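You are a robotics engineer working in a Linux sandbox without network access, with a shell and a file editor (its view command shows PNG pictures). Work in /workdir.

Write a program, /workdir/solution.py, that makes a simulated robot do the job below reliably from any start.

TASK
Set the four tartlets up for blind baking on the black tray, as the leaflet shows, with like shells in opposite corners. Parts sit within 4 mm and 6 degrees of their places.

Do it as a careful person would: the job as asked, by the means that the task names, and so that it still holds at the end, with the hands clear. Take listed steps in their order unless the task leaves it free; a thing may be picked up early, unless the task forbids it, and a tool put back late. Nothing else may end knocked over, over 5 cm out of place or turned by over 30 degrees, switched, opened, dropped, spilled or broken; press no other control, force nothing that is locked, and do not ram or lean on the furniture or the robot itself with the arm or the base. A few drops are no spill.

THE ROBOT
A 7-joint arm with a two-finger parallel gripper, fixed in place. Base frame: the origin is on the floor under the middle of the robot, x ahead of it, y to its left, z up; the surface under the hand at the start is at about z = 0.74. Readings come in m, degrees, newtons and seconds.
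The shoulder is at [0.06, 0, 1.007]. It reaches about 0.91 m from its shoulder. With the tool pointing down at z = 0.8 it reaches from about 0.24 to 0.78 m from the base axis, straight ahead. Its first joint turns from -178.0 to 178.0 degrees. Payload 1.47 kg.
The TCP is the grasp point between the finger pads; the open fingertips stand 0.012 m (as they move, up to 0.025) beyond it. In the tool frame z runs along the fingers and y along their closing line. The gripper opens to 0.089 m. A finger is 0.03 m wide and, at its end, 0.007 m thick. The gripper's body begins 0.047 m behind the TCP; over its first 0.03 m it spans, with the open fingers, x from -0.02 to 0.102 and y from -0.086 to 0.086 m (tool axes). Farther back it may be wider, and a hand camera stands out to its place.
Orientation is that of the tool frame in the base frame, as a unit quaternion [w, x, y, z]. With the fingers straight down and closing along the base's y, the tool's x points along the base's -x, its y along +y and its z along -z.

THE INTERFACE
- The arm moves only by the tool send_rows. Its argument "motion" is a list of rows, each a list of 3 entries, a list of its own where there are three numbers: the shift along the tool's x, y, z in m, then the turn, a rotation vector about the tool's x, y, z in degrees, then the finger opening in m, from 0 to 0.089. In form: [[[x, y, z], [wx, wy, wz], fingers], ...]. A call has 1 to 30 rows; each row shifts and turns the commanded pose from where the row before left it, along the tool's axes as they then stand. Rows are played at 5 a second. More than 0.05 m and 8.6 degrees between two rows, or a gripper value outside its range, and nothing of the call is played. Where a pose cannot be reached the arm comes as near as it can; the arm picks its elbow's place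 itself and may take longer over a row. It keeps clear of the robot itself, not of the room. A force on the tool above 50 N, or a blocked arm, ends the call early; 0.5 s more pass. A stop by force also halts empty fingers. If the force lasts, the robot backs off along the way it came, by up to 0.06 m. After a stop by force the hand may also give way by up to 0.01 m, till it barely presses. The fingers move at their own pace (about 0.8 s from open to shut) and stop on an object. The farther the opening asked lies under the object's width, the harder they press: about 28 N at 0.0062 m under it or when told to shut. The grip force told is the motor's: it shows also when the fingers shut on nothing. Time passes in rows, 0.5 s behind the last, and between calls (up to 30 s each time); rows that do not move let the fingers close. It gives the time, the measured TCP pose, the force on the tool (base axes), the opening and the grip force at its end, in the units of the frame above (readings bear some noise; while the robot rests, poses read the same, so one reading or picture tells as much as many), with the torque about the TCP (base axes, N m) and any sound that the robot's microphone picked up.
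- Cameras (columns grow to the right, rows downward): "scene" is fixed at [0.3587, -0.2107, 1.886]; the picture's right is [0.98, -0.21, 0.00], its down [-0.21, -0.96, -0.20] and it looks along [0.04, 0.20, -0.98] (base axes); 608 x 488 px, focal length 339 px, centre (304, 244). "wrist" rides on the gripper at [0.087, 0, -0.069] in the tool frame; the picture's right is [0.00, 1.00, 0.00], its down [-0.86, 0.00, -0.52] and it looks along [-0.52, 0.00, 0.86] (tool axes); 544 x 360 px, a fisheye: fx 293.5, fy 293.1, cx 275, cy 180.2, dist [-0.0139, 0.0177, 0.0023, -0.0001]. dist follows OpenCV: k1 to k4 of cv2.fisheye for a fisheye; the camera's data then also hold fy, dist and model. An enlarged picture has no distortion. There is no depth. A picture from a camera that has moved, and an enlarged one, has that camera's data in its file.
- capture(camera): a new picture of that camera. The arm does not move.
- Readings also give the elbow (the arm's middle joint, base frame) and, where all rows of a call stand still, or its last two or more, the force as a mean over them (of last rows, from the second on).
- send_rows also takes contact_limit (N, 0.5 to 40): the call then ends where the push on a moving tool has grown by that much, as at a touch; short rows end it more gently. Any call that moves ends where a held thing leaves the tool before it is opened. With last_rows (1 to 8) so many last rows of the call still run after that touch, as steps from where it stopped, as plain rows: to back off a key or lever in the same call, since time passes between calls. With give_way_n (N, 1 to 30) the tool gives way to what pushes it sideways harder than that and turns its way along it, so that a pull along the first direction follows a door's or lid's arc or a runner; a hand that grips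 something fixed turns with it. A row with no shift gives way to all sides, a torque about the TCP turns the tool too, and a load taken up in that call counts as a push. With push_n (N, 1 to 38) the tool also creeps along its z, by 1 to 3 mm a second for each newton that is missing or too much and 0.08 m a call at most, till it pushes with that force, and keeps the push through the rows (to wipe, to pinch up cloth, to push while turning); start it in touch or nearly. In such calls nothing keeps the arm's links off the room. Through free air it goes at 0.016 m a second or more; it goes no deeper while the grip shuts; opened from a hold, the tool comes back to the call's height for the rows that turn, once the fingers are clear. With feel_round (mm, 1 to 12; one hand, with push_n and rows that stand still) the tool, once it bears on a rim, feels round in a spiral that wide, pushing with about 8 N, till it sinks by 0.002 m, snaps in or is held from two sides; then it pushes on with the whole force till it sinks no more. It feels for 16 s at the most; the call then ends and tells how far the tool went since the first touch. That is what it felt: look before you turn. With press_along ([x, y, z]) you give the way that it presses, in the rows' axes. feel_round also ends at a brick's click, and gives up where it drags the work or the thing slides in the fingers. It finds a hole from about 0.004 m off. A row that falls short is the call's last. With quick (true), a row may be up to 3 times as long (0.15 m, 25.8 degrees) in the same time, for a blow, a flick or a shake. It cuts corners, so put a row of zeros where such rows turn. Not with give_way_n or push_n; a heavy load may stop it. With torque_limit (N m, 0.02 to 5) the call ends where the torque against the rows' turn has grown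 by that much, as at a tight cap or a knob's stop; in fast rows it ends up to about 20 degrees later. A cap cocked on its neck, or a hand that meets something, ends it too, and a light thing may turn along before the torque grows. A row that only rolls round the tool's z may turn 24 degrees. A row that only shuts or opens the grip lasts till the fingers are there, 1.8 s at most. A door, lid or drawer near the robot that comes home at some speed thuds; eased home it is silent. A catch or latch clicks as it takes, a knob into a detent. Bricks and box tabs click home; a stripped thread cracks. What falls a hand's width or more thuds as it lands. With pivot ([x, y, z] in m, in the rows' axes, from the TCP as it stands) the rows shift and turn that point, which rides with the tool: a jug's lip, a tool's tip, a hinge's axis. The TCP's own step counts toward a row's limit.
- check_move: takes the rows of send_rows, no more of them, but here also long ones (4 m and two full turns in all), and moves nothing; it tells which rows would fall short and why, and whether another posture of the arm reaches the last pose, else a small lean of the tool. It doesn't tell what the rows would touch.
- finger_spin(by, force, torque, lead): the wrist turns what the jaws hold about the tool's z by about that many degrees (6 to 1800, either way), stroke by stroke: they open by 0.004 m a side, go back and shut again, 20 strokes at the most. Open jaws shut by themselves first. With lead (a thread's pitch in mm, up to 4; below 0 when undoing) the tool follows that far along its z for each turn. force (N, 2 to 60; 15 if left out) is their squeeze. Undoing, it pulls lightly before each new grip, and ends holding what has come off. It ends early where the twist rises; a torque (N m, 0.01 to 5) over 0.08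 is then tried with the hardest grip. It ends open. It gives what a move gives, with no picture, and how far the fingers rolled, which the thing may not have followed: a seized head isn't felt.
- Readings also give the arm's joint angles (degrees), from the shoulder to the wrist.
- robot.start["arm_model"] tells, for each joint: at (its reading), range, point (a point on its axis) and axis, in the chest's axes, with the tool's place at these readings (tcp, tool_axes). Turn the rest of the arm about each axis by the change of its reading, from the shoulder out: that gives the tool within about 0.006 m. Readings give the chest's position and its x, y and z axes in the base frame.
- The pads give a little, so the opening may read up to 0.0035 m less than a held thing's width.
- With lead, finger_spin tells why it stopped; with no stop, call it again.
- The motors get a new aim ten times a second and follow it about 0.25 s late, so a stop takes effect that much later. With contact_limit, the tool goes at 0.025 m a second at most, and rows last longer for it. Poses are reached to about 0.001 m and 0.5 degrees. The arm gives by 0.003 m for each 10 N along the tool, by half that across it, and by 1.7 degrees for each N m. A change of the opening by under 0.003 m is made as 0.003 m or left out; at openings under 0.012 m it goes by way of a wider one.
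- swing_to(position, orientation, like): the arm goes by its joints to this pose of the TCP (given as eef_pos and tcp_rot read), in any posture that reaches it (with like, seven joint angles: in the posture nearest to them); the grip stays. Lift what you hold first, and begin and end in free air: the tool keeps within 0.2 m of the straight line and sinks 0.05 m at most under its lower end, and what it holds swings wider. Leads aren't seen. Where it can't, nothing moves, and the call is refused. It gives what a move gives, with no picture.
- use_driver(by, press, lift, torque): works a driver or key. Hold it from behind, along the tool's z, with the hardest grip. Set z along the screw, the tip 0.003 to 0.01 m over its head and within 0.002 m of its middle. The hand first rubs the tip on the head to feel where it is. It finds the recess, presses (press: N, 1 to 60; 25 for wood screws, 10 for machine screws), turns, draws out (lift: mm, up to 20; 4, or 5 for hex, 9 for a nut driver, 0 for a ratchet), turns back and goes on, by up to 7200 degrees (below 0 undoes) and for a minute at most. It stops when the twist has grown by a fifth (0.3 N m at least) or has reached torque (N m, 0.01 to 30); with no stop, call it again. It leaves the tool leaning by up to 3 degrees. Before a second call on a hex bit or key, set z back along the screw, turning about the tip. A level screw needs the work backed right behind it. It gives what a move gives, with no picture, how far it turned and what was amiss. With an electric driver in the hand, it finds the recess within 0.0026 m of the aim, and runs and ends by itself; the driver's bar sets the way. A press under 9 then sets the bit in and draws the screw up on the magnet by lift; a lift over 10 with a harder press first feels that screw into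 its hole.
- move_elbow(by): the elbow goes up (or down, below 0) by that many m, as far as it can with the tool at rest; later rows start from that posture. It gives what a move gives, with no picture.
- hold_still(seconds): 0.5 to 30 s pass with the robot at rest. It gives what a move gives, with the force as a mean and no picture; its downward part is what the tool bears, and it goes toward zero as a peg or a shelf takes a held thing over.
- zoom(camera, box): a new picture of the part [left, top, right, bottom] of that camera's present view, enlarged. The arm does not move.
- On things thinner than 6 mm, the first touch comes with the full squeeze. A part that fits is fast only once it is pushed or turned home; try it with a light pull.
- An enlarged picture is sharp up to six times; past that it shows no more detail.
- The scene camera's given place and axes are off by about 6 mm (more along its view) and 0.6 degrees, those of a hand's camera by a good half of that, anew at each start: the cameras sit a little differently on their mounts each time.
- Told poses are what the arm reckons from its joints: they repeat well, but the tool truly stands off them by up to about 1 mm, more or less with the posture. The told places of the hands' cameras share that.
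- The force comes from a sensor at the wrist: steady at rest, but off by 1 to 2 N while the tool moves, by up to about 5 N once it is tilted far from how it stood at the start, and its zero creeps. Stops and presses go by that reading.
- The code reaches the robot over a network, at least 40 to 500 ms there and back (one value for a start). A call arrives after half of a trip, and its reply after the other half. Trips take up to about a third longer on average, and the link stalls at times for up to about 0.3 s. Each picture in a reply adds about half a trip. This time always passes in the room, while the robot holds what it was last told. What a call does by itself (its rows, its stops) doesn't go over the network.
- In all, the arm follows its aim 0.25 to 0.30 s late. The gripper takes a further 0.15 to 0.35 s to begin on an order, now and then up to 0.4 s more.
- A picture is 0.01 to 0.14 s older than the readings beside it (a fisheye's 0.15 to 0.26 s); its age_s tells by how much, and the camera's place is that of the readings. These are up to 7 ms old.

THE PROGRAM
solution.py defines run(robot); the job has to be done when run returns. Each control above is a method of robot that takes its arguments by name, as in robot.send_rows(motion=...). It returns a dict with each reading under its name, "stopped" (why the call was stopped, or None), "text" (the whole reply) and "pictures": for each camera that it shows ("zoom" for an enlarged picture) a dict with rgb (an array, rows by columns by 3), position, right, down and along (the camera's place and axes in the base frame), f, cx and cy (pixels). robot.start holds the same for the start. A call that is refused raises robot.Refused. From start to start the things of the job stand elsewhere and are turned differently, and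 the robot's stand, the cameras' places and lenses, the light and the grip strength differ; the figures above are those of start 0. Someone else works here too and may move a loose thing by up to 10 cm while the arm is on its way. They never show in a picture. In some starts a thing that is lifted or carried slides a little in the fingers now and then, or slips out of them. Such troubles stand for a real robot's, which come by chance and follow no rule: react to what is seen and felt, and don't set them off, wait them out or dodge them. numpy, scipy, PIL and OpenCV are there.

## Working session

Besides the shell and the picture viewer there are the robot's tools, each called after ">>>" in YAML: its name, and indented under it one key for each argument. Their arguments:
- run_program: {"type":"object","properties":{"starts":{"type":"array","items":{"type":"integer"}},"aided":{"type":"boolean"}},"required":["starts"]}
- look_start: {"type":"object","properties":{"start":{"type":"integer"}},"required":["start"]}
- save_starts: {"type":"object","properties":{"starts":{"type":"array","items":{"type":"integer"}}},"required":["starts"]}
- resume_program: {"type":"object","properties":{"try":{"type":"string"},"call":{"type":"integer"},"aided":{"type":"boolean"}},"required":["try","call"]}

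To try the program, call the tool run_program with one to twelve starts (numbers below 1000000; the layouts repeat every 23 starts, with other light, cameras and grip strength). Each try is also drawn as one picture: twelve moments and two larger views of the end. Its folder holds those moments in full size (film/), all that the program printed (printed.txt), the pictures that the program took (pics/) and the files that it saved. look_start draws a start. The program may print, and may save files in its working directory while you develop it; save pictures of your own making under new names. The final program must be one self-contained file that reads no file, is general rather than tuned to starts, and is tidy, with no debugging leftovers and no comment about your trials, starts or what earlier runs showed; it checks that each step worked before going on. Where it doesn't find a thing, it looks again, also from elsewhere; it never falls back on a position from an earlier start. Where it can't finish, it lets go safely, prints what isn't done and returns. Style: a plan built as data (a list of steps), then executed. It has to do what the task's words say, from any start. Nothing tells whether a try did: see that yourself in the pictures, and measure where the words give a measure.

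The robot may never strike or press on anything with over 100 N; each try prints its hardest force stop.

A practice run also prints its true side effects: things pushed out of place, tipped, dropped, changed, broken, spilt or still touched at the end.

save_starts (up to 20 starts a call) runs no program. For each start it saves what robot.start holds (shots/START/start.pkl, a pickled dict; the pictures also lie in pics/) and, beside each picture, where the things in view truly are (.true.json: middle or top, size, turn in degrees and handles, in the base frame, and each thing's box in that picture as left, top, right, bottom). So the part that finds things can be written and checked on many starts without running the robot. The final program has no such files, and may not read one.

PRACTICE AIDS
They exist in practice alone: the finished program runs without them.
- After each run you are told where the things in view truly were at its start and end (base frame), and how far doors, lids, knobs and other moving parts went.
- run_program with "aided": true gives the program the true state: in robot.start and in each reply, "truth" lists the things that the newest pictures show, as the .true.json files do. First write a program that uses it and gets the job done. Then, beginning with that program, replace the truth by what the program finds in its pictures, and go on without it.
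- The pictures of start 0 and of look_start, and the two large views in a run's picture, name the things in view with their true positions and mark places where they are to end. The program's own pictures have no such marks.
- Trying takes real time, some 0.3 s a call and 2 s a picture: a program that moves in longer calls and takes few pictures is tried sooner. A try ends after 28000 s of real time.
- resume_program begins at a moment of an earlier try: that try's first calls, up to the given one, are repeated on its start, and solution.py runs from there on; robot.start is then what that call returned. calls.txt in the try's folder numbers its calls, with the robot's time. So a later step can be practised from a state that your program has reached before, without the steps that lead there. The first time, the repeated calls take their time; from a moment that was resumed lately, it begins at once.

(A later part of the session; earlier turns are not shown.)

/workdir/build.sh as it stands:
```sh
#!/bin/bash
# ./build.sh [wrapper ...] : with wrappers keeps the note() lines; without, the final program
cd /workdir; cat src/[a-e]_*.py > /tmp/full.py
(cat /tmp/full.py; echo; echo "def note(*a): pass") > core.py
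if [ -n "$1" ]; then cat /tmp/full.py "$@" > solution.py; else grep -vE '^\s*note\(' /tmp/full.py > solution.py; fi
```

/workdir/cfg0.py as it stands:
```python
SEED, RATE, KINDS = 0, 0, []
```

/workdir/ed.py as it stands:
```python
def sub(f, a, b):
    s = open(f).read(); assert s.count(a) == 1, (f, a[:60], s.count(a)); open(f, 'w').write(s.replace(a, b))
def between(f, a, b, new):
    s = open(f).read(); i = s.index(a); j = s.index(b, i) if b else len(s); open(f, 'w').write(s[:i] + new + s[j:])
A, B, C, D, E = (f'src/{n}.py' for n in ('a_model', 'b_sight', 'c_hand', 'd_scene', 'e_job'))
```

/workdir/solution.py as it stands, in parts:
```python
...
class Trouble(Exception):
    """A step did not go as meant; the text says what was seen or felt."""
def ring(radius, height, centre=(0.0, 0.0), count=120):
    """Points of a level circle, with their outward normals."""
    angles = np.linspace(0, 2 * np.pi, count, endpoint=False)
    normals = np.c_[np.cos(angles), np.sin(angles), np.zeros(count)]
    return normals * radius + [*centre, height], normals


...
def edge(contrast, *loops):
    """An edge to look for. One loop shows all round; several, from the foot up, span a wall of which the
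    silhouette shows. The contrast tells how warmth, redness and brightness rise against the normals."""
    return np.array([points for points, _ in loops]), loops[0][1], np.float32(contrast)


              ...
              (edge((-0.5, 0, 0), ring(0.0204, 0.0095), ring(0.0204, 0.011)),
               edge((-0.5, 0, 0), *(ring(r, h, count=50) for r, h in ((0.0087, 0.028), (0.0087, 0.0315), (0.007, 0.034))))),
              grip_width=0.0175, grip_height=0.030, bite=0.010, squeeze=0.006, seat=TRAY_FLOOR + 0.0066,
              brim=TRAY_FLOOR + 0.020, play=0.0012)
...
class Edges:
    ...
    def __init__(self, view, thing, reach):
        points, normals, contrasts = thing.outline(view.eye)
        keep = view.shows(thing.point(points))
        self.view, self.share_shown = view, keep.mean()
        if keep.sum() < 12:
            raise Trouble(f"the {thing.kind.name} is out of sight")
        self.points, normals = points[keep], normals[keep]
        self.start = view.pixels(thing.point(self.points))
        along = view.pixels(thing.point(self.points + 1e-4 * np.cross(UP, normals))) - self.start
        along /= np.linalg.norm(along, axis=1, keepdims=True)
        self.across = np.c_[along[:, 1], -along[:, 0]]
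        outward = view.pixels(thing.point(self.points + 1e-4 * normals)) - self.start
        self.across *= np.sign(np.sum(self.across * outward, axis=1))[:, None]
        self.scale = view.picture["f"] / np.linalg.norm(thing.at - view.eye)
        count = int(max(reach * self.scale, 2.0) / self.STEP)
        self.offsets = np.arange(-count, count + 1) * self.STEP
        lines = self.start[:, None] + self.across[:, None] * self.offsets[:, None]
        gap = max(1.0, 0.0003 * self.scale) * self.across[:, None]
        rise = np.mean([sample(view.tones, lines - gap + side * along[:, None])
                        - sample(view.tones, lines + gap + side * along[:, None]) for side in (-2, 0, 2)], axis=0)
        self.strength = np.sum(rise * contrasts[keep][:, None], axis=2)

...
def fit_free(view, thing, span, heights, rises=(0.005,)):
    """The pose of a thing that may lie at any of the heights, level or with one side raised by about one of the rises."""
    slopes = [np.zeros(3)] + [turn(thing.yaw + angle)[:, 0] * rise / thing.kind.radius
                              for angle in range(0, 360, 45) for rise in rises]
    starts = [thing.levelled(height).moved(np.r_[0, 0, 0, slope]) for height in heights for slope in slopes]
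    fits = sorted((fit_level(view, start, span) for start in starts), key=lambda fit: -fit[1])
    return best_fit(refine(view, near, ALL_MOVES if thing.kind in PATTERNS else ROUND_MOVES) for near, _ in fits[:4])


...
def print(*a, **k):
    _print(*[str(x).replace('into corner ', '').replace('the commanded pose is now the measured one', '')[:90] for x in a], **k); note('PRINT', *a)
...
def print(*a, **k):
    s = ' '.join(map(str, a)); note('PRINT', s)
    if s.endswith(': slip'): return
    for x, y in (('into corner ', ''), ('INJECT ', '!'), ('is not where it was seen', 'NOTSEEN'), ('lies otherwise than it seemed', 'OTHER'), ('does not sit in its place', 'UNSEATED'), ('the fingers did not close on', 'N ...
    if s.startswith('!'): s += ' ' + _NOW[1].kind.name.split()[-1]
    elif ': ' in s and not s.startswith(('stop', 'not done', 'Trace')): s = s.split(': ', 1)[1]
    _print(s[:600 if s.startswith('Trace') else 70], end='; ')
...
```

```bash
cd /workdir && python acc.py '026*'; awk '/^516 /{f=1} f' runs/026_start99/trace.txt | grep -v "# fit" | sed -E 's/ T\[[^]]*\]//; s/q\[[^]]*\]//' | cut -c1-170 | head -64
```

```text
026_start96 | frame 0.0/0 | tin 1.4 1.8 0.7 1.1 | shell 2.4 1.4 2.1 2.6 | weight 2.4 - 1.7 -
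026_start97 | frame 1.0/0 | tin 2.1 2.0 0.8 1.3 | shell 2.1 2.9 1.5 2.1 | weight 2.8 - - 1.7
026_start98 | frame 1.0/0 | tin - - 1.0 2.1 | shell - - - - | weight - - - -
026_start99 | frame 1.0/0 | tin 0.9 1.3 0.6 0.3 | shell 1.9 1.0 0.4 0.7 | weight 1.0 - 0.6 -
tin vs parent [1.4 1.8 1.9]
bottom vs parent [1.  1.4 1.4]
shell vs parent [1.4 2.2 2.2]
weight vs parent [1.  1.2 1.4]
516 fingers send_rows 1  t1055.4 p[0.7827, 0.1887, 0.7856] F[0.7, 0.0, 0.9] o0.0169 g15.7   
517 move send_rows 30  t1057.0 p[0.773, 0.2044, 0.8455] F[0.6, 0.0, 0.6] o0.0108 g0.1  stopped in row 6: the held thing left the tool; the commanded pose is now the measu
   # PRINT pie weight into corner (1, -1): the hand was stopped in row 6: the held thing left the tool; the commanded pose is now the measured one
   # TROUBLE the hand was stopped in row 6: the held thing left the tool; the commanded pose is now the measured one
   # STEP pie weight into corner (1, -1)
518 move send_rows 8  t1059.2 p[0.737, 0.1934, 0.9368] F[0.5, 0.0, 0.8] o0.0886 g0.2   
519 capture
   # view 122
   # sighted pie weight [0.7861 0.1841] 1.0
520 move send_rows 19  t1063.9 p[0.3959, 0.4336, 0.8274] F[0.8, -0.2, 1.2] o0.0886 g0.1   
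521 move send_rows 4  t1065.3 p[0.3954, 0.4316, 0.8266] F[0.8, 0.0, 0.7] o0.0886 g0.1   
522 capture
   # view 123
   # tray [0.4184 0.462  0.7402] 1.0
   # top frame into the tray [0.3474 0.412 ] 0.6577
   # top plain shell into corner (1, -1) [-0.0343 -0.3269] 0.85
   # top pie weight into corner (1, 1) [-0.4959  0.9337] 0.5547
   # top pie weight into corner (-1, 1) [-0.6221  0.642 ] 0.7826
   # top pie weight into corner (-1, -1) [-1.9269  0.304 ] 0.5353
   # STEP pie weight into corner (1, -1)
   # state at call 522
   # grasp pie weight 0.0 9 0.0 4.5
523 move send_rows 20  t1070.2 p[0.7809, 0.1846, 0.8093] F[0.9, 0.0, 0.7] o0.0886 g0.0   
524 move send_rows 4  t1071.7 p[0.7791, 0.1822, 0.8129] F[0.7, -0.1, 0.9] o0.0886 g0.1   
525 zoom
   # view 124
   # examined [0.7852 0.1827 0.74  ] 0.0 0.8176
526 move send_rows 4  t1073.2 p[0.7788, 0.1807, 0.8127] F[0.5, 0.4, 0.8] o0.0374 g0.1   
527 feel send_rows 13  t1076.5 p[0.7827, 0.1821, 0.7843] F[0.7, 0.0, 1.2] o0.0374 g0.2   
528 fingers send_rows 1  t1078.4 p[0.7828, 0.1817, 0.7843] F[0.1, 0.0, 0.9] o0.0169 g15.5   
529 move send_rows 30  t1085.1 p[0.3835, 0.499, 0.8435] F[0.9, 0.0, 0.3] o0.0169 g15.6   
530 zoom
   # view 125
531 move send_rows 7  t1087.3 p[0.3986, 0.524, 0.8206] F[0.7, 0.1, 0.4] o0.0169 g15.2   
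532 feel send_rows 22 IN plain tar [-4  1 39] tilt0 t1092.3 p[0.3994, 0.5244, 0.7965] F[0.7, 0.2, 0.6] o0.0169 g15.8   
   # touch [0.0531 0.5633 0.5991]
533 fingers send_rows 1  t1093.5 p[0.3995, 0.5244, 0.7965] F[0.7, 0.0, 0.9] o0.0241 g0.1   
534 move send_rows 7  t1095.5 p[0.3884, 0.5073, 0.8439] F[0.4, -0.2, 0.8] o0.0241 g0.1   
535 zoom
   # view 126
   # free 126 pie weight [0.4006 0.5268 0.7499] yaw 144.4 tilt 7.3 q 0.89
   # check pie weight into corner (1, -1) [-0.4528  0.5836 -0.665 ] 7.3185 0.8941
   # TRUTH pie weight [0.353, 0.46, 0.768] 0 False
   # PRINT pie weight into corner (1, -1): the pie weight does not sit in its place
   # TROUBLE the pie weight does not sit in its place
   # STEP pie weight into corner (1, -1)
536 move send_rows 8  t1098.6 p[0.3953, 0.4324, 0.8266] F[0.5, 0.2, 1.0] o0.0875 g0.0   
537 capture
   # view 127
   # tray [0.4184 0.4619 0.74  ] 1.0
   # top frame into the tray [0.3983 0.4177] 0.6949
   # top plain shell into corner (1, -1) [-0.1229 -0.2994] 0.9208
   # top pie weight into corner (1, 1) [-0.5774  0.8629] 0.5968
   # top pie weight into corner (-1, 1) [-0.4215  0.4283] 0.8056
   # top pie weight into corner (-1, -1) [-1.8782  0.2744] 0.5235
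   # STEP pie weight into corner (1, -1)
   # state at call 537
538 move send_rows 10  t1101.5 p[0.3872, 0.5043, 0.83] F[0.6, -0.1, 0.7] o0.0875 g0.1   
539 zoom
   # view 128
   # free 128 pie weight [0.4001 0.525  0.7478] yaw 143.9 tilt 1.8 q 0.85
   # check pie weight into corner (1, -1) [-0.2269 -0.4548  0.    ] 0.0 0.6882
   # TRUTH pie weight [0.353, 0.46, 0.768] 0 True
   # STEP pie weight into corner (1, -1)
```

```bash
cd /workdir && ./build.sh && awk 'length>120{print FILENAME": "FNR": "length}' src/*.py; python - <<'EOF'
import ast, re, collections
src=open('solution.py').read(); tree=ast.parse(src)
words=collections.Counter(re.findall(r'[A-Za-z_][A-Za-z_0-9]*', re.sub(r'"""[\s\S]*?"""|#.*','',src)))
names=set()
for n in ast.walk(tree):
    if isinstance(n,(ast.FunctionDef,ast.ClassDef)): names.add(n.name)
    if isinstance(n,ast.Name) and isinstance(n.ctx,ast.Store): names.add(n.id)
    if isinstance(n,ast.alias): names.add(n.asname or n.name)
    if isinstance(n,ast.arg): names.add(n.arg)
    if isinstance(n,ast.Attribute) and isinstance(n.ctx,ast.Store): names.add(n.attr)
print([n for n in names if words[n]<2])
# locals stored and never loaded
for f in ast.walk(tree):
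    if isinstance(f,ast.FunctionDef):
        st={n.id for n in ast.walk(f) if isinstance(n,ast.Name) and isinstance(n.ctx,ast.Store)}|{a.arg for a in f.args.args}
        ld={n.id for n in ast.walk(f) if isinstance(n,ast.Name) and isinstance(n.ctx,ast.Load)}
        if st-ld-{'_','self'}: print(f.name, st-ld-{'_','self'})
print(len(src.splitlines()))
EOF
```

```text
src/a_model.py: 109: 124
src/b_sight.py: 292: 122
['__str__', 'run', 'share_shown']
1382
```

```bash
cd /workdir && cat > /tmp/e2.py <<'EOF'
from ed import *
sub(A, '''               edge((-0.5, 0, 0), *(ring(r, h, count=50) for r, h in ((0.0087, 0.028), (0.0087, 0.0315), (0.007, 0.034))))),
''', '''               edge((-0.5, 0, 0), *(ring(*size, count=50) for size in ((0.0087, 0.028), (0.0087, 0.0315),
                                                                       (0.007, 0.034))))),
''')
sub(B, '''    """The pose of a thing that may lie at any of the heights, level or with one side raised by about one of the rises."""''',
 '''    """The pose of a thing that may lie at any of the heights, level or with a side up by about one of the rises."""''')
sub(B, '''        self.view, self.share_shown = view, keep.mean()
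        if keep.sum() < 12:
            raise Trouble(f"the {thing.kind.name} is out of sight")
        self.points, normals = points[keep], normals[keep]
''', '''        if keep.sum() < 12:
            raise Trouble(f"the {thing.kind.name} is out of sight")
        self.view, self.points, normals = view, points[keep], normals[keep]
''')
EOF
PYTHONPATH=. python /tmp/e2.py; ./build.sh dev.py cfg0.py && python -c "import ast;ast.parse(open('solution.py').read())"; awk 'length>120{print FILENAME": "FNR": "length}' src/*.py
```

```text
(no output)
```

>>> run_program:
  starts: [100,101,102,103,115,116,117,118]

```text
start 100: the program ran to its end; ended at 611 s after 271 calls; force stops 0; side effects: none; picture: runs/027_start100/film.png
truly, at the start (base frame, m): baking tray middle [0.414, 0.355, 0.749], turned -44.0 degrees; tin frame middle [0.332, 0.586, 0.76], turned -42.0 degrees; fluted tin middle [0.169, 0.515, 0.749], turned -61.0 degrees; fluted tin middle [0.134, 0.401, 0.749], turned -54.0 degrees; fluted tin middle [0.04, 0.492, 0.749], turned 73.0 degrees; fluted tin middle [0.081, 0.708, 0.749], turned 125.0 degrees; loose bottom middle [0.452, 0.137, 0.755], turned -46.0 degrees; loose bottom middle [0.504, 0.082, 0.755], turned -46.0 degrees; loose bottom middle [0.556, 0.027, 0.755], turned -46.0 degrees; loose bottom middle [0.609, -0.028, 0.755], turned -46.0 degrees; plain tartlet shell middle [0.594, 0.301, 0.749], turned 41.0 degrees; cocoa tartlet shell middle [0.767, -0.062, 0.749], turned -52.0 degrees; cocoa tartlet shell middle [0.672, 0.25, 0.749], turned 27.0 degrees; plain tartlet shell middle [0.576, 0.142, 0.749], turned -55.0 degrees; pie weight middle [0.521, 0.204, 0.757], turned 80.0 degrees; pie weight middle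 [0.706, 0.038, 0.757], turned 23.0 degrees
truly, at the end (base frame, m): baking tray middle [0.414, 0.355, 0.749], turned -44.0 degrees; tin frame middle [0.414, 0.356, 0.764], turned -44.0 degrees; fluted tin middle [0.48, 0.349, 0.753], turned -99.0 degrees; fluted tin middle [0.348, 0.362, 0.753], turned -98.0 degrees; fluted tin middle [0.424, 0.29, 0.753], turned 28.0 degrees; fluted tin middle [0.406, 0.421, 0.753], turned 81.0 degrees; loose bottom middle [0.407, 0.421, 0.747], turned 26.0 degrees; plain tartlet shell middle [0.406, 0.421, 0.756], turned 63.0 degrees; cocoa tartlet shell middle [0.481, 0.348, 0.756], turned -9.0 degrees; cocoa tartlet shell middle [0.347, 0.363, 0.756], turned 119.0 degrees; plain tartlet shell middle [0.424, 0.289, 0.756], turned -8.0 degrees; pie weight middle [0.347, 0.364, 0.768], turned 107.0 degrees; pie weight middle [0.423, 0.29, 0.768], turned 57.0 degrees; pie weight middle [0.48, 0.348, 0.768], turned -69.0 degrees; pie weight middle [0.406, 0.421, 0.768], turned 20.0 degrees; wooden rest middle [0.531, 0.053, 0.747], turned -46.0 degrees
the four tartlets are set up

start 101: the program ran to its end; ended at 638 s after 277 calls; force stops 0; side effects: none; picture: runs/027_start101/film.png
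truly, at the start (base frame, m): baking tray middle [0.433, 0.412, 0.749], turned -44.0 degrees; tin frame middle [0.258, 0.648, 0.76], turned 118.0 degrees; fluted tin middle [0.129, 0.54, 0.749], turned -145.0 degrees; fluted tin middle [0.18, 0.464, 0.749], turned -150.0 degrees; fluted tin middle [0.03, 0.629, 0.749], turned 129.0 degrees; fluted tin middle [0.306, 0.318, 0.749], turned -30.0 degrees; loose bottom middle [0.447, 0.164, 0.755], turned -44.0 degrees; loose bottom middle [0.502, 0.111, 0.755], turned -44.0 degrees; loose bottom middle [0.556, 0.058, 0.755], turned -44.0 degrees; loose bottom middle [0.611, 0.005, 0.755], turned -44.0 degrees; plain tartlet shell middle [0.65, 0.327, 0.749], turned 96.0 degrees; cocoa tartlet shell middle [0.715, 0.008, 0.749], turned 6.0 degrees; cocoa tartlet shell middle [0.7, 0.202, 0.749], turned -59.0 degrees; plain tartlet shell middle [0.526, 0.277, 0.749], turned -155.0 degrees; pie weight middle [0.849, 0.134, 0.757], turned -56.0 degrees; pie weight middle [0.404, 0.255, 0.757], turned 45.0 degrees
truly, at the end (base frame, m): baking tray middle [0.433, 0.412, 0.749], turned -44.0 degrees; tin frame middle [0.433, 0.413, 0.764], turned 136.0 degrees; fluted tin middle [0.498, 0.406, 0.753], turned 172.0 degrees; fluted tin middle [0.441, 0.349, 0.753], turned 172.0 degrees; fluted tin middle [0.423, 0.479, 0.753], turned 80.0 degrees; fluted tin middle [0.368, 0.421, 0.753], turned -43.0 degrees; loose bottom middle [0.368, 0.42, 0.747], turned 37.0 degrees; loose bottom middle [0.498, 0.406, 0.747], turned 32.0 degrees; plain tartlet shell middle [0.424, 0.48, 0.756], turned 118.0 degrees; cocoa tartlet shell middle [0.366, 0.42, 0.756], turned 47.0 degrees; cocoa tartlet shell middle [0.499, 0.407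, 0.756], turned -27.0 degrees; plain tartlet shell middle [0.442, 0.348, 0.756], turned -153.0 degrees; pie weight middle [0.426, 0.48, 0.768], turned -16.0 degrees; pie weight middle [0.366, 0.421, 0.768], turned 63.0 degrees; pie weight middle [0.499, 0.407, 0.768], turned 54.0 degrees; pie weight middle [0.442, 0.349, 0.768], turned -33.0 degrees
tin into corner (1, -1): the tin is not where it was seen
the four tartlets are set up

start 102: the program ran to its end; ended at 647 s after 264 calls; force stops 0; side effects: none; picture: runs/027_start102/film.png
truly, at the start (base frame, m): baking tray middle [0.33, 0.527, 0.749], turned -137.0 degrees; tin frame middle [0.143, 0.65, 0.76], turned -45.0 degrees; fluted tin middle [-0.024, 0.732, 0.749], turned -125.0 degrees; fluted tin middle [0.22, 0.398, 0.749], turned 63.0 degrees; fluted tin middle [0.04, 0.516, 0.749], turned 73.0 degrees; fluted tin middle [0.357, 0.348, 0.749], turned -179.0 degrees; loose bottom middle [0.367, 0.224, 0.755], turned -37.0 degrees; loose bottom middle [0.428, 0.179, 0.755], turned -37.0 degrees; loose bottom middle [0.489, 0.133, 0.755], turned -37.0 degrees; loose bottom middle [0.55, 0.088, 0.755], turned -37.0 degrees; plain tartlet shell middle [0.517, 0.454, 0.749], turned 137.0 degrees; cocoa tartlet shell middle [0.587, 0.337, 0.749], turned 28.0 degrees; cocoa tartlet shell middle [0.593, 0.161, 0.749], turned 107.0 degrees; plain tartlet shell middle [0.489, 0.353, 0.749], turned 132.0 degrees; pie weight middle [0.433, 0.424, 0.757], turned 31.0 degrees; pie weight middle [0.652, 0.381, 0.757], turned -9.0 degrees
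truly, at the end (base frame, m): baking tray middle [0.33, 0.527, 0.749], turned -137.0 degrees; tin frame middle [0.329, 0.528, 0.764], turned -137.0 degrees; fluted tin middle [0.396, 0.533, 0.753], turned -154.0 degrees; fluted tin middle [0.34, 0.594, 0.753], turned 62.0 degrees; fluted tin middle [0.32, 0.463, 0.753], turned 44.0 degrees; fluted tin middle [0.263, 0.522, 0.753], turned -174.0 degrees; loose bottom middle [0.396, 0.533, 0.747], turned 42.0 degrees; plain tartlet shell middle [0.397, 0.533, 0.756], turned 152.0 degrees; cocoa tartlet shell middle [0.32, 0.462, 0.756], turned 61.0 degrees; cocoa tartlet shell middle [0.339, 0.593, 0.756], turned 152.0 degrees; plain tartlet shell middle [0.264, 0.522, 0.756], turned 152.0 degrees; pie weight middle [0.264, 0.523, 0.768], turned 52.0 degrees; pie weight middle [0.398, 0.534, 0.768], turned 26.0 degrees; pie weight middle [0.321, 0.461, 0.768], turned -15.0 degrees; pie weight middle [0.34, 0.595, 0.768], turned -87.0 degrees; wooden rest middle [0.459, 0.156, 0.747], turned -37.0 degrees
tin into corner (1, 1): the tin is not where it was seen
the four tartlets are set up

start 103: the program ran to its end; ended at 626 s after 283 calls; force stops 0; side effects: none; picture: runs/027_start103/film.png
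truly, at the start (base frame, m): baking tray middle [0.388, 0.477, 0.749], turned -53.0 degrees; tin frame middle [0.218, 0.662, 0.76], turned -48.0 degrees; fluted tin middle [0.062, 0.588, 0.749], turned 98.0 degrees; fluted tin middle [0.145, 0.477, 0.749], turned -82.0 degrees; fluted tin middle [-0.007, 0.662, 0.749], turned -135.0 degrees; fluted tin middle [0.231, 0.387, 0.749], turned 168.0 degrees; loose bottom middle [0.397, 0.214, 0.755], turned -47.0 degrees; loose bottom middle [0.449, 0.158, 0.755], turned -47.0 degrees; loose bottom middle [0.501, 0.103, 0.755], turned -47.0 degrees; loose bottom middle [0.552, 0.047, 0.755], turned -47.0 degrees; plain tartlet shell middle [0.617, 0.27, 0.749], turned -127.0 degrees; cocoa tartlet shell middle [0.462, 0.282, 0.749], turned -90.0 degrees; cocoa tartlet shell middle [0.691, 0.098, 0.749], turned 16.0 degrees; plain tartlet shell middle [0.585, 0.166, 0.749], turned -9.0 degrees; pie weight middle [0.628, 0.395, 0.757], turned 68.0 degrees; pie weight middle [0.642, 0.017, 0.757], turned -133.0 degrees
truly, at the end (base frame, m): baking tray middle [0.388, 0.477, 0.749], turned -53.0 degrees; tin frame middle [0.389, 0.478, 0.764], turned -53.0 degrees; fluted tin middle [0.453, 0.462, 0.753], turned 38.0 degrees; fluted tin middle [0.389, 0.411, 0.753], turned -107.0 degrees; fluted tin middle [0.391, 0.545, 0.753], turned -179.0 degrees; fluted tin middle [0.326, 0.494, 0.753], turned 127.0 degrees; loose bottom middle [0.388, 0.411, 0.747], turned 32.0 degrees; loose bottom middle [0.454, 0.463, 0.747], turned 15.0 degrees; plain tartlet shell middle [0.392, 0.544, 0.756], turned -88.0 degrees; cocoa tartlet shell middle [0.326, 0.494, 0.756], turned -88.0 degrees; cocoa tartlet shell middle [0.454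, 0.461, 0.756], turned 39.0 degrees; plain tartlet shell middle [0.388, 0.41, 0.756], turned 18.0 degrees; pie weight middle [0.389, 0.412, 0.768], turned 85.0 degrees; pie weight middle [0.325, 0.494, 0.768], turned -73.0 degrees; pie weight middle [0.391, 0.544, 0.768], turned 103.0 degrees; pie weight middle [0.453, 0.462, 0.768], turned -51.0 degrees
the four tartlets are set up

start 115: the program ran to its end; ended at 704 s after 286 calls; force stops 0; side effects: none; picture: runs/027_start115/film.png
truly, at the start (base frame, m): baking tray middle [0.599, 0.057, 0.749], turned -86.0 degrees; tin frame middle [0.664, 0.392, 0.76], turned -160.0 degrees; fluted tin middle [0.427, 0.19, 0.749], turned -101.0 degrees; fluted tin middle [0.452, 0.306, 0.749], turned -19.0 degrees; fluted tin middle [0.46, 0.526, 0.749], turned -111.0 degrees; fluted tin middle [0.427, 0.093, 0.749], turned -97.0 degrees; loose bottom middle [0.456, -0.043, 0.755], turned -89.0 degrees; loose bottom middle [0.457, -0.119, 0.755], turned -89.0 degrees; loose bottom middle [0.457, -0.195, 0.755], turned -89.0 degrees; loose bottom middle [0.458, -0.271, 0.755], turned -89.0 degrees; plain tartlet shell middle [0.594, -0.157, 0.749], turned -87.0 degrees; cocoa tartlet shell middle [0.559, -0.34, 0.749], turned -88.0 degrees; cocoa tartlet shell middle [0.555, -0.456, 0.749], turned -133.0 degrees; plain tartlet shell middle [0.45, -0.369, 0.749], turned 80.0 degrees; pie weight middle [0.746, -0.06, 0.757], turned -103.0 degrees; pie weight middle [0.535, -0.252, 0.757], turned -86.0 degrees
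truly, at the end (base frame, m): baking tray middle [0.599, 0.058, 0.749], turned -86.0 degrees; tin frame middle [0.6, 0.056, 0.764], turned 94.0 degrees; fluted tin middle [0.564, 0.002, 0.753], turned -120.0 degrees; fluted tin middle [0.645, 0.007, 0.753], turned -49.0 degrees; fluted tin middle [0.637, 0.11, 0.753], turned -159.0 degrees; fluted tin middle [0.555, 0.106, 0.753], turned -122.0 degrees; loose bottom middle [0.645, 0.007, 0.747], turned -10.0 degrees; loose bottom middle [0.637, 0.109, 0.747], turned -3.0 degrees; plain tartlet shell middle [0.638, 0.109, 0.756], turned -68.0 degrees; cocoa tartlet shell middle [0.555, 0.106, 0.756], turned -51.0 degrees; cocoa tartlet shell middle [0.645, 0.007, 0.756], turned -85.0 degrees; plain tartlet shell middle [0.563, 0.001, 0.756], turned 130.0 degrees; pie weight middle [0.639, 0.108, 0.768], turned -89.0 degrees; pie weight middle [0.555, 0.106, 0.768], turned -46.0 degrees; pie weight middle [0.563, 0.001, 0.768], turned 54.0 degrees; pie weight middle [0.645, 0.007, 0.768], turned -37.0 degrees
loose bottom into corner (-1, 1): the loose bottom does not sit in its place
the four tartlets are set up

start 116: the program ran to its end; ended at 556 s after 264 calls; force stops 0; side effects: none; picture: runs/027_start116/film.png
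truly, at the start (base frame, m): baking tray middle [0.571, 0.082, 0.749], turned -90.0 degrees; tin frame middle [0.62, 0.368, 0.76], turned 146.0 degrees; fluted tin middle [0.394, 0.364, 0.749], turned 133.0 degrees; fluted tin middle [0.409, 0.237, 0.749], turned -50.0 degrees; fluted tin middle [0.405, 0.525, 0.749], turned 142.0 degrees; fluted tin middle [0.419, 0.111, 0.749], turned 150.0 degrees; loose bottom middle [0.373, -0.115, 0.755], turned -79.0 degrees; loose bottom middle [0.388, -0.19, 0.755], turned -79.0 degrees; loose bottom middle [0.402, -0.265, 0.755], turned -79.0 degrees; loose bottom middle [0.416, -0.339, 0.755], turned -79.0 degrees; plain tartlet shell middle [0.397, 0.008, 0.749], turned 143.0 degrees; cocoa tartlet shell middle [0.521, -0.188, 0.749], turned 171.0 degrees; cocoa tartlet shell middle [0.496, -0.314, 0.749], turned -99.0 degrees; plain tartlet shell middle [0.633, -0.251, 0.749], turned 85.0 degrees; pie weight middle [0.477, -0.098, 0.757], turned 78.0 degrees; pie weight middle [0.621, -0.135, 0.757], turned 35.0 degrees
truly, at the end (base frame, m): baking tray middle [0.571, 0.082, 0.749], turned -90.0 degrees; tin frame middle [0.571, 0.083, 0.764], turned 90.0 degrees; fluted tin middle [0.612, 0.031, 0.753], turned 89.0 degrees; fluted tin middle [0.53, 0.032, 0.753], turned -89.0 degrees; fluted tin middle [0.612, 0.135, 0.753], turned 107.0 degrees; fluted tin middle [0.531, 0.135, 0.753], turned 125.0 degrees; loose bottom middle [0.612, 0.031, 0.747], turned -9.0 degrees; loose bottom middle [0.613, 0.136, 0.747], turned -2.0 degrees; plain tartlet shell middle [0.531, 0.031, 0.756], turned 145.0 degrees; cocoa tartlet shell middle [0.531, 0.135, 0.756], turned -163.0 degrees; cocoa tartlet shell middle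 [0.613, 0.031, 0.756], turned -53.0 degrees; plain tartlet shell middle [0.613, 0.135, 0.756], turned 126.0 degrees; pie weight middle [0.531, 0.136, 0.768], turned 107.0 degrees; pie weight middle [0.532, 0.031, 0.768], turned 51.0 degrees; pie weight middle [0.613, 0.031, 0.768], turned 160.0 degrees; pie weight middle [0.614, 0.136, 0.768], turned 38.0 degrees
the four tartlets are set up

start 117: the program ran to its end; ended at 599 s after 280 calls; force stops 0; side effects: none; picture: runs/027_start117/film.png
truly, at the start (base frame, m): baking tray middle [0.426, 0.327, 0.749], turned 133.0 degrees; tin frame middle [0.246, 0.549, 0.76], turned -23.0 degrees; fluted tin middle [0.08, 0.464, 0.749], turned -43.0 degrees; fluted tin middle [0.142, 0.388, 0.749], turned 40.0 degrees; fluted tin middle [0.019, 0.613, 0.749], turned -95.0 degrees; fluted tin middle [0.247, 0.295, 0.749], turned -58.0 degrees; loose bottom middle [0.453, 0.117, 0.755], turned -52.0 degrees; loose bottom middle [0.499, 0.057, 0.755], turned -52.0 degrees; loose bottom middle [0.546, -0.003, 0.755], turned -52.0 degrees; loose bottom middle [0.592, -0.063, 0.755], turned -52.0 degrees; plain tartlet shell middle [0.352, 0.192, 0.749], turned -24.0 degrees; cocoa tartlet shell middle [0.815, 0.062, 0.749], turned 82.0 degrees; cocoa tartlet shell middle [0.611, 0.066, 0.749], turned -145.0 degrees; plain tartlet shell middle [0.57, 0.195, 0.749], turned 167.0 degrees; pie weight middle [0.647, 0.282, 0.757], turned -5.0 degrees; pie weight middle [0.704, 0.222, 0.757], turned 122.0 degrees
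truly, at the end (base frame, m): baking tray middle [0.426, 0.327, 0.749], turned 133.0 degrees; tin frame middle [0.425, 0.327, 0.764], turned -46.0 degrees; fluted tin middle [0.492, 0.317, 0.753], turned -100.0 degrees; fluted tin middle [0.432, 0.261, 0.753], turned 8.0 degrees; fluted tin middle [0.42, 0.394, 0.753], turned -137.0 degrees; fluted tin middle [0.36, 0.337, 0.753], turned -65.0 degrees; loose bottom middle [0.421, 0.394, 0.747], turned 37.0 degrees; plain tartlet shell middle [0.433, 0.261, 0.756], turned -27.0 degrees; cocoa tartlet shell middle [0.492, 0.317, 0.756], turned 116.0 degrees; cocoa tartlet shell middle [0.361, 0.337, 0.756], turned -100.0 degrees; plain tartlet shell middle [0.42, 0.393, 0.756], turned -172.0 degrees; pie weight middle [0.493, 0.318, 0.768], turned 6.0 degrees; pie weight middle [0.42, 0.395, 0.768], turned 151.0 degrees; pie weight middle [0.432, 0.262, 0.768], turned 154.0 degrees; pie weight middle [0.361, 0.338, 0.768], turned 89.0 degrees; wooden rest middle [0.523, 0.026, 0.747], turned -52.0 degrees
tin into corner (1, -1): the tin is out of sight
the four tartlets are set up

start 118: the program ran to its end; ended at 645 s after 259 calls; force stops 0; side effects: none; picture: runs/027_start118/film.png
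truly, at the start (base frame, m): baking tray middle [0.602, 0.243, 0.749], turned 89.0 degrees; tin frame middle [0.597, 0.492, 0.76], turned -79.0 degrees; fluted tin middle [0.426, 0.511, 0.749], turned 132.0 degrees; fluted tin middle [0.391, 0.264, 0.749], turned -111.0 degrees; fluted tin middle [0.427, 0.647, 0.749], turned -33.0 degrees; fluted tin middle [0.433, 0.398, 0.749], turned 90.0 degrees; loose bottom middle [0.398, 0.16, 0.755], turned -94.0 degrees; loose bottom middle [0.393, 0.085, 0.755], turned -94.0 degrees; loose bottom middle [0.388, 0.009, 0.755], turned -94.0 degrees; loose bottom middle [0.382, -0.067, 0.755], turned -94.0 degrees; plain tartlet shell middle [0.461, -0.016, 0.749], turned -15.0 degrees; cocoa tartlet shell middle [0.579, -0.083, 0.749], turned 96.0 degrees; cocoa tartlet shell middle [0.396, -0.209, 0.749], turned 4.0 degrees; plain tartlet shell middle [0.703, -0.09, 0.749], turned 63.0 degrees; pie weight middle [0.473, 0.146, 0.757], turned 0.0 degrees; pie weight middle [0.631, 0.022, 0.757], turned 5.0 degrees
truly, at the end (base frame, m): baking tray middle [0.603, 0.243, 0.749], turned 89.0 degrees; tin frame middle [0.604, 0.244, 0.764], turned -91.0 degrees; fluted tin middle [0.644, 0.191, 0.753], turned 89.0 degrees; fluted tin middle [0.564, 0.297, 0.753], turned -144.0 degrees; fluted tin middle [0.645, 0.295, 0.753], turned -73.0 degrees; fluted tin middle [0.562, 0.192, 0.753], turned 71.0 degrees; loose bottom middle [0.646, 0.295, 0.747], turned -144.0 degrees; loose bottom middle [0.563, 0.296, 0.747], turned 22.0 degrees; plain tartlet shell middle [0.563, 0.192, 0.756], turned 18.0 degrees; cocoa tartlet shell middle [0.645, 0.19, 0.756], turned 106.0 degrees; cocoa tartlet shell middle [0.565, 0.296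, 0.756], turned 34.0 degrees; plain tartlet shell middle [0.646, 0.294, 0.756], turned 107.0 degrees; pie weight middle [0.565, 0.296, 0.768], turned 12.0 degrees; pie weight middle [0.644, 0.191, 0.768], turned 21.0 degrees; pie weight middle [0.646, 0.294, 0.768], turned 34.0 degrees; pie weight middle [0.563, 0.193, 0.768], turned -21.0 degrees
the four tartlets are set up
```

```bash
cd /workdir; ls runs/027_start103 runs/027_start103/film; ls runs/027_start103/pics | head -3; grep -h "# top" runs/027_start10[13]/trace.txt | grep weight
```

```text
runs/027_start103:
calls.txt
film
film.png
pics
printed.txt
solution.py
states.pkl
trace.txt
views.pkl

runs/027_start103/film:
00_0s.png
01_32s.png
02_65s.png
03_90s.png
04_120s.png
05_156s.png
06_213s.png
07_268s.png
08_337s.png
09_423s.png
10_523s.png
11_626s.png
000_scene.json
000_scene.png
000_wrist.json
   # top pie weight into corner (1, 1) [1.3994 0.9982] 0.633
   # top pie weight into corner (-1, 1) [ 0.1071 -0.5214] 0.8321
   # top pie weight into corner (-1, -1) [ 0.6761 -0.7194] 0.4471
   # top pie weight into corner (1, -1) [ 0.7435 -1.8953] 0.8059
   # top pie weight into corner (1, 1) [-0.5963 -0.1825] 0.4928
   # top pie weight into corner (-1, 1) [-2.7001  0.866 ] 0.6706
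   # top pie weight into corner (-1, -1) [-1.6828  0.1709] 0.4471
   # top pie weight into corner (1, -1) [-0.3316 -0.6989] 0.6647
```

View /workdir/runs/027_start103/film.png

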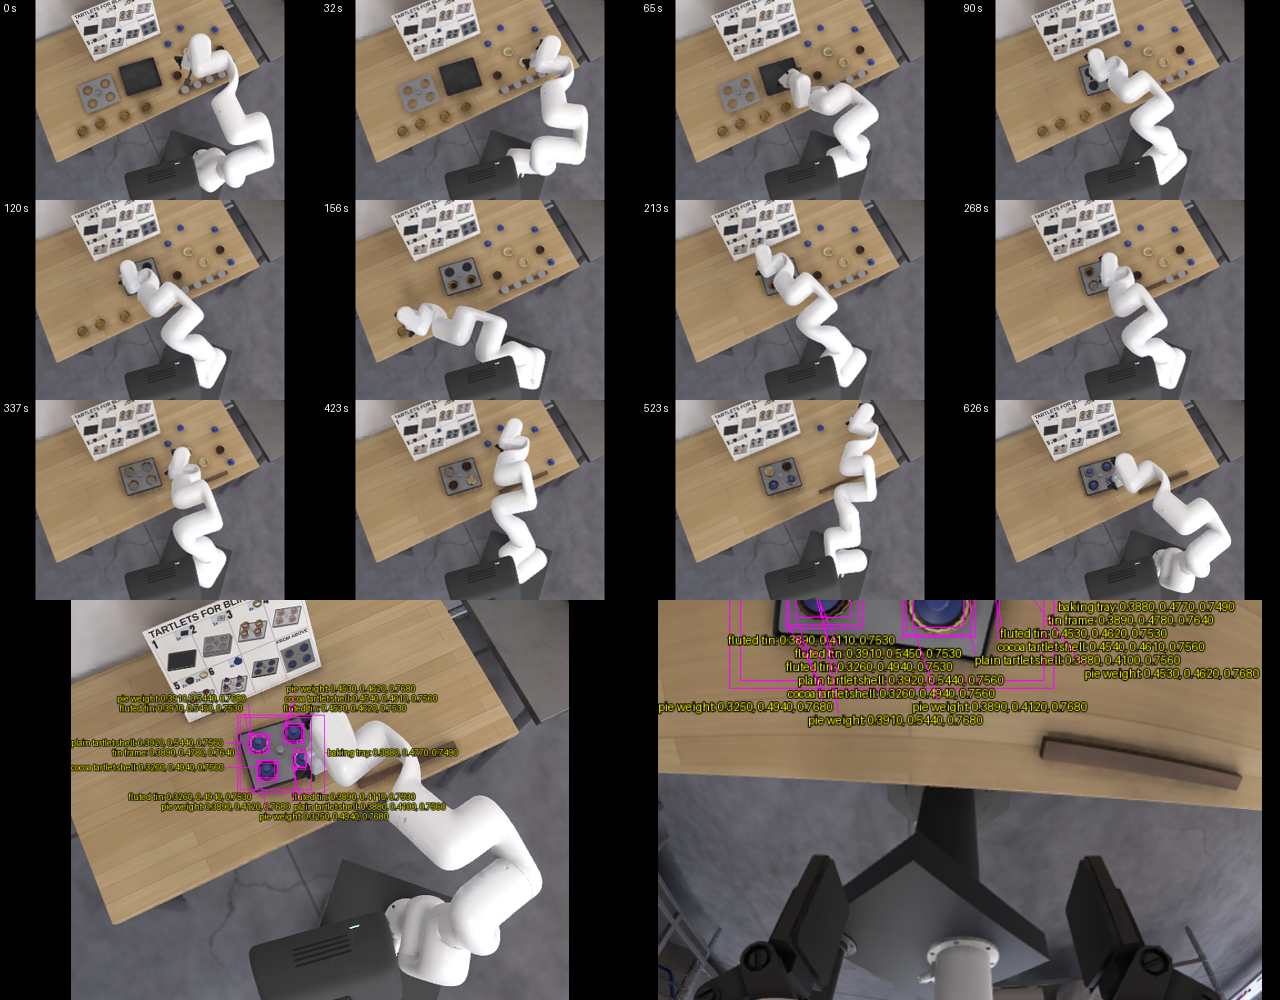

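```bash
cd /workdir && cat > ends.py <<'EOF'
"""stdin lines: start | tray x y yaw | frame x y yaw | tins (x y yaw)*4 | shells (x y yaw)*4, cocoa marked c | weights (x y)*4, in mm"""
import sys, numpy as np
wrap=lambda a,p:(a+p/2)%p-p/2
for line in sys.stdin:
    if not line.strip(): continue
    s,tray,frame,tins,shells,weights=[p.split() for p in line.split('|')]
    tx,ty,ta=map(float,tray); c,n=np.cos(np.radians(ta)),np.sin(np.radians(ta))
    loc=lambda x,y:np.array([c*(x-tx)+n*(y-ty),-n*(x-tx)+c*(y-ty)])
    off=lambda x,y:np.hypot(*(abs(loc(x,y))-[52,41]))
    f=list(map(float,frame)); out=[f"{s[0]}: frame {np.hypot(*loc(*f[:2])):.1f}mm/{abs(wrap(f[2]-ta,180)):.0f}deg"]
    cocoa=[i//3 for i,v in enumerate(shells) if v.endswith('c')]
    for name,v in (('tins',tins),('shells',shells)):
        v=np.array([float(x.rstrip('c')) for x in v]).reshape(-1,3)
        out.append(f"{name} {max(off(*r[:2]) for r in v):.1f}mm/{max(abs(wrap(r[2]-ta,18)) for r in v):.0f}deg n={len({tuple(np.sign(loc(*r[:2]))) for r in v})}")
    out.append('cocoa '+str([int(np.prod(np.sign(loc(*v[i,:2])))) for i in cocoa]))
    w=np.array(weights,float).reshape(-1,2); out.append(f"weights {max(off(*r) for r in w):.1f}mm n={len({tuple(np.sign(loc(*r))) for r in w})}")
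    print(' | '.join(out))
EOF
python ends.py <<'EOF'
100 | 414 355 -44 | 414 356 -44 | 480 349 -99 348 362 -98 424 290 28 406 421 81 | 406 421 63 481 348 -9c 347 363 119c 424 289 -8 | 347 364 423 290 480 348 406 421
101 | 433 412 -44 | 433 413 136 | 498 406 172 441 349 172 423 479 80 368 421 -43 | 424 480 118 366 420 47c 499 407 -27c 442 348 -153 | 426 480 366 421 499 407 442 349
102 | 330 527 -137 | 329 528 -137 | 396 533 -154 340 594 62 320 463 44 263 522 -174 | 397 533 152 320 462 61c 339 593 152c 264 522 152 | 264 523 398 534 321 461 340 595
103 | 388 477 -53 | 389 478 -53 | 453 462 38 389 411 -107 391 545 -179 326 494 127 | 392 544 -88 326 494 -88c 454 461 39c 388 410 18 | 389 412 325 494 391 544 453 462
115 | 599 58 -86 | 600 56 94 | 564 2 -120 645 7 -49 637 110 -159 555 106 -122 | 638 109 -68 555 106 -51c 645 7 -85c 563 1 130 | 639 108 555 106 563 1 645 7
116 | 571 82 -90 | 571 83 90 | 612 31 89 530 32 -89 612 135 107 531 135 125 | 531 31 145 531 135 -163c 613 31 -53c 613 135 126 | 531 136 532 31 613 31 614 136
117 | 426 327 133 | 425 327 -46 | 492 317 -100 432 261 8 420 394 -137 360 337 -65 | 433 261 -27 492 317 116c 361 337 -100c 420 393 -172 | 493 318 420 395 432 262 361 338
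118 | 603 243 89 | 604 244 -91 | 644 191 89 564 297 -144 645 295 -73 562 192 71 | 563 192 18 645 190 106c 565 296 34c 646 294 107 | 565 296 644 191 646 294 563 193
EOF
python acc.py '024*' '026*' | tail -14
```

```text
100: frame 1.0mm/0deg | tins 1.2mm/1deg n=4 | shells 1.8mm/1deg n=4 | cocoa [1, 1] | weights 2.6mm n=4
101: frame 1.0mm/0deg | tins 2.8mm/2deg n=4 | shells 2.4mm/1deg n=4 | cocoa [1, 1] | weights 3.1mm n=4
102: frame 1.4mm/0deg | tins 1.6mm/1deg n=4 | shells 1.2mm/1deg n=4 | cocoa [1, 1] | weights 2.6mm n=4
103: frame 1.4mm/0deg | tins 2.5mm/1deg n=4 | shells 2.7mm/2deg n=4 | cocoa [1, 1] | weights 2.7mm n=4
115: frame 2.2mm/0deg | tins 2.8mm/2deg n=4 | shells 4.1mm/1deg n=4 | cocoa [1, 1] | weights 5.5mm n=4
116: frame 1.0mm/0deg | tins 2.0mm/1deg n=4 | shells 1.4mm/1deg n=4 | cocoa [1, 1] | weights 2.8mm n=4
117: frame 1.0mm/1deg | tins 1.1mm/1deg n=4 | shells 1.5mm/2deg n=4 | cocoa [1, 1] | weights 2.1mm n=4
118: frame 1.4mm/0deg | tins 1.7mm/1deg n=4 | shells 2.1mm/1deg n=4 | cocoa [1, 1] | weights 2.3mm n=4
024_start75 | frame 0.0/1 | tin 0.1 1.1 1.1 1.2 | shell 0.1 0.2 2.3 1.8 | weight - 1.2 2.3 -
024_start76 | frame 1.4/0 | tin 1.6 0.7 1.2 1.6 | shell 1.8 1.0 0.6 2.0 | weight 0.6 - 0.6 -
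024_start77 | frame 2.2/0 | tin 2.5 0.6 0.6 1.0 | shell 0.4 1.0 0.4 0.6 | weight - - 1.6 1.9
024_start78 | frame 1.0/0 | tin 0.4 0.6 0.6 0.4 | shell 2.0 0.4 1.0 0.6 | weight - 1.7 1.4 -
024_start79 | frame 1.0/0 | tin 0.5 1.1 0.6 0.5 | shell 1.5 0.5 1.2 1.5 | weight - 1.8 - 1.8
024_start80 | frame 1.4/0 | tin 2.0 0.6 1.0 1.7 | shell 2.0 0.6 2.0 2.6 | weight - - 2.0 2.5
026_start96 | frame 0.0/0 | tin 1.4 1.8 0.7 1.1 | shell 2.4 1.4 2.1 2.6 | weight 2.4 - 1.7 -
026_start97 | frame 1.0/0 | tin 2.1 2.0 0.8 1.3 | shell 2.1 2.9 1.5 2.1 | weight 2.8 - - 1.7
026_start98 | frame 1.0/0 | tin - - 1.0 2.1 | shell - - - - | weight - - - -
026_start99 | frame 1.0/0 | tin 0.9 1.3 0.6 0.3 | shell 1.9 1.0 0.4 0.7 | weight 1.0 - 0.6 -
tin vs parent [1.3 1.8 2.5]
bottom vs parent [1.  1.4 1.4]
shell vs parent [1.2 2.2 2.2]
weight vs parent [1.  1.4 2.2]
```

```bash
cd /workdir && grep -E "# (top|tray|check|calibrated|TROUBLE|grasp|touch)" runs/027_start115/trace.txt | cut -c6-130 | sed 's/ into corner//'
```

```text
calibrated [-1.2225  3.5359  1.3988  1.8307  1.5971  1.0224] 0.2216
grasp frame 70.0274 3 -9.3163 4.145
tray [0.5987 0.0584 0.7409] 1.0
grasp frame 70.0274 3 -9.3037 4.1446
touch [-0.0038 -0.4419  5.3384]
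touch [0.3651 0.0707 1.1348]
check frame into the tray [-0.0003 -0.0026  0.0011] 0.412 0.695
tray [0.5988 0.0581 0.7402] 1.0
top frame into the tray [-1.9513  0.868 ] 0.7365
grasp tin 0.0 0 -15.0 0.5
touch [0.1074 0.2438 0.7002]
check tin (1, 1) [1.1138 0.3585 0.    ] 0.0 0.9458
grasp tin 0.0 0 0.0 0.0
touch [0.9534 0.8127 0.7002]
check tin (-1, 1) [1.5311 0.1099 0.    ] 0.0 0.9958
grasp tin 0.0 0 0.0 0.0
touch [0.3731 0.4892 0.2   ]
check tin (-1, -1) [ 1.447  -0.1671  0.    ] 0.0 0.9958
grasp tin 0.0 0 0.0 0.0
touch [ 0.0879 -0.5317  0.1003]
check tin (1, -1) [ 0.8072 -0.7085  0.    ] 0.0 0.9708
tray [0.5989 0.058  0.7403] 1.0
top frame into the tray [-1.885  0.139] 0.5958
top tin (1, 1) [-2.1742 -0.3041] 0.7442
top tin (-1, 1) [-1.8232 -1.4751] 0.6287
top tin (-1, -1) [-1.6766 -0.1176] 0.5917
top tin (1, -1) [-3.2389 -0.2195] 0.8292
grasp loose bottom -70.0 0 0.0 2.3333
touch [-0.1779 -0.2936  0.4296]
check loose bottom (1, 1) [-0.5855  0.4777  0.    ] 0.0 0.875
grasp loose bottom -60.0 0 0.0 2.0
touch [ 0.1698 -0.1152  1.1248]
check loose bottom (-1, 1) [-1.531  -3.949   4.4864] 13.1442 1.0
TROUBLE the loose bottom does not sit in its place
tray [0.5988 0.0583 0.7401] 0.9921
top frame into the tray [-1.9304  0.1968] 0.6377
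top tin (1, 1) [-2.0921 -0.0817] 0.8012
top tin (-1, 1) [-2.0628 -1.6339] 0.5868
top tin (-1, -1) [-1.5777 -0.1193] 0.5792
top tin (1, -1) [-3.1632 -0.2   ] 0.8167
top loose bottom (1, 1) [-2.1107  0.82  ] 0.7333
check loose bottom (-1, 1) [-0.8589 -4.2649  3.9642] 37.4366 1.0
grasp tin 50.0 0 0.0 5.8408
touch [ 0.733  -0.2999  0.0994]
touch [0.0049 0.1192 0.9994]
check tin (-1, 1) [0.92   0.7576 0.    ] 0.0 0.9208
check loose bottom (-1, 1) [-0.499  -0.8807  0.    ] 0.0 0.9917
grasp loose bottom -50.0 0 0.0 1.6667
touch [ 0.1001 -0.0133  0.2349]
check loose bottom (-1, -1) [-0.67    0.4663  0.    ] 0.0 0.9083
grasp loose bottom -40.0 0 0.0 1.3333
touch [ 0.0865 -0.4071  0.1689]
check loose bottom (1, -1) [-0.8702 -0.2709  0.    ] 0.0 0.9833
tray [0.5991 0.0577 0.74  ] 1.0
top frame into the tray [-1.7534 -0.2889] 0.6707
top tin (1, 1) [-2.1037 -0.1907] 0.7661
top tin (-1, -1) [-1.7538 -0.2024] 0.65
top tin (1, -1) [-3.2523 -0.0979] 0.8083
top loose bottom (1, 1) [-2.041   0.7638] 0.7404
top tin (-1, 1) [-1.5321 -1.7178] 0.7278
top loose bottom (-1, 1) [-2.3351 -1.1519] 1.0
top loose bottom (-1, -1) [-2.1868 -0.8365] 0.9833
top loose bottom (1, -1) [-3.2443 -0.3169] 0.9
grasp cocoa shell 0.0 0 -15.0 0.5
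touch [-0.2617  0.8239 -0.1265]
check cocoa shell (1, 1) [-0.7787  0.404   0.    ] 0.0 0.7667
grasp plain shell 0.0 0 0.0 0.0
touch [ 0.2348  0.0206 -0.1126]
check plain shell (-1, 1) [-0.7357 -0.6798  0.    ] 0.0 0.8375
grasp cocoa shell 0.0 0 0.0 0.0
touch [-0.0129  0.3351  0.987 ]
check cocoa shell (-1, -1) [-0.6899 -0.2335  0.    ] 0.0 0.7292
grasp plain shell 0.0 0 0.0 0.0
touch [ 0.5969 -0.526  -0.3235]
check plain shell (1, -1) [ 0.6764 -0.8627  0.    ] 0.0 0.8333
tray [0.5989 0.0579 0.74  ] 1.0
top frame into the tray [-1.8579 -0.2812] 0.6276
top cocoa shell (1, 1) [-2.8109 -0.3582] 0.6037
top plain shell (-1, 1) [-2.3412 -1.0476] 0.7938
top cocoa shell (-1, -1) [-1.2183  0.3134] 0.6292
top plain shell (1, -1) [-3.7835 -1.4527] 0.7833
grasp pie weight 0.0 0 0.0 0.0
touch [0.2117 0.4377 0.1   ]
check pie weight (1, 1) [ 0.0241  0.5446 -0.    ] 0.0 0.8294
grasp pie weight 0.0 0 0.0 0.0
touch [ 0.2098  0.2734 -0.    ]
check pie weight (-1, 1) [-0.3607  0.1178 -0.    ] 0.0 0.8059
grasp pie weight 0.0 0 0.0 0.0
touch [-0.23   -0.0811  0.4999]
check pie weight (-1, -1) [-0.3505 -0.0664 -0.    ] 0.0 0.8412
grasp pie weight 0.0 0 0.0 0.0
touch [ 0.0169 -0.2793  0.3015]
check pie weight (1, -1) [-0.2455 -0.2545 -0.    ] 0.0 0.6941
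tray [0.599  0.0579 0.74  ] 1.0
top frame into the tray [-1.825 -0.394] 0.6239
top pie weight (1, 1) [-1.9116  1.581 ] 0.5929
top pie weight (-1, 1) [-3.3553 -0.1488] 0.8509
top pie weight (-1, -1) [-3.6026  0.0071] 0.4588
top pie weight (1, -1) [-3.9978 -1.4555] 0.8
```

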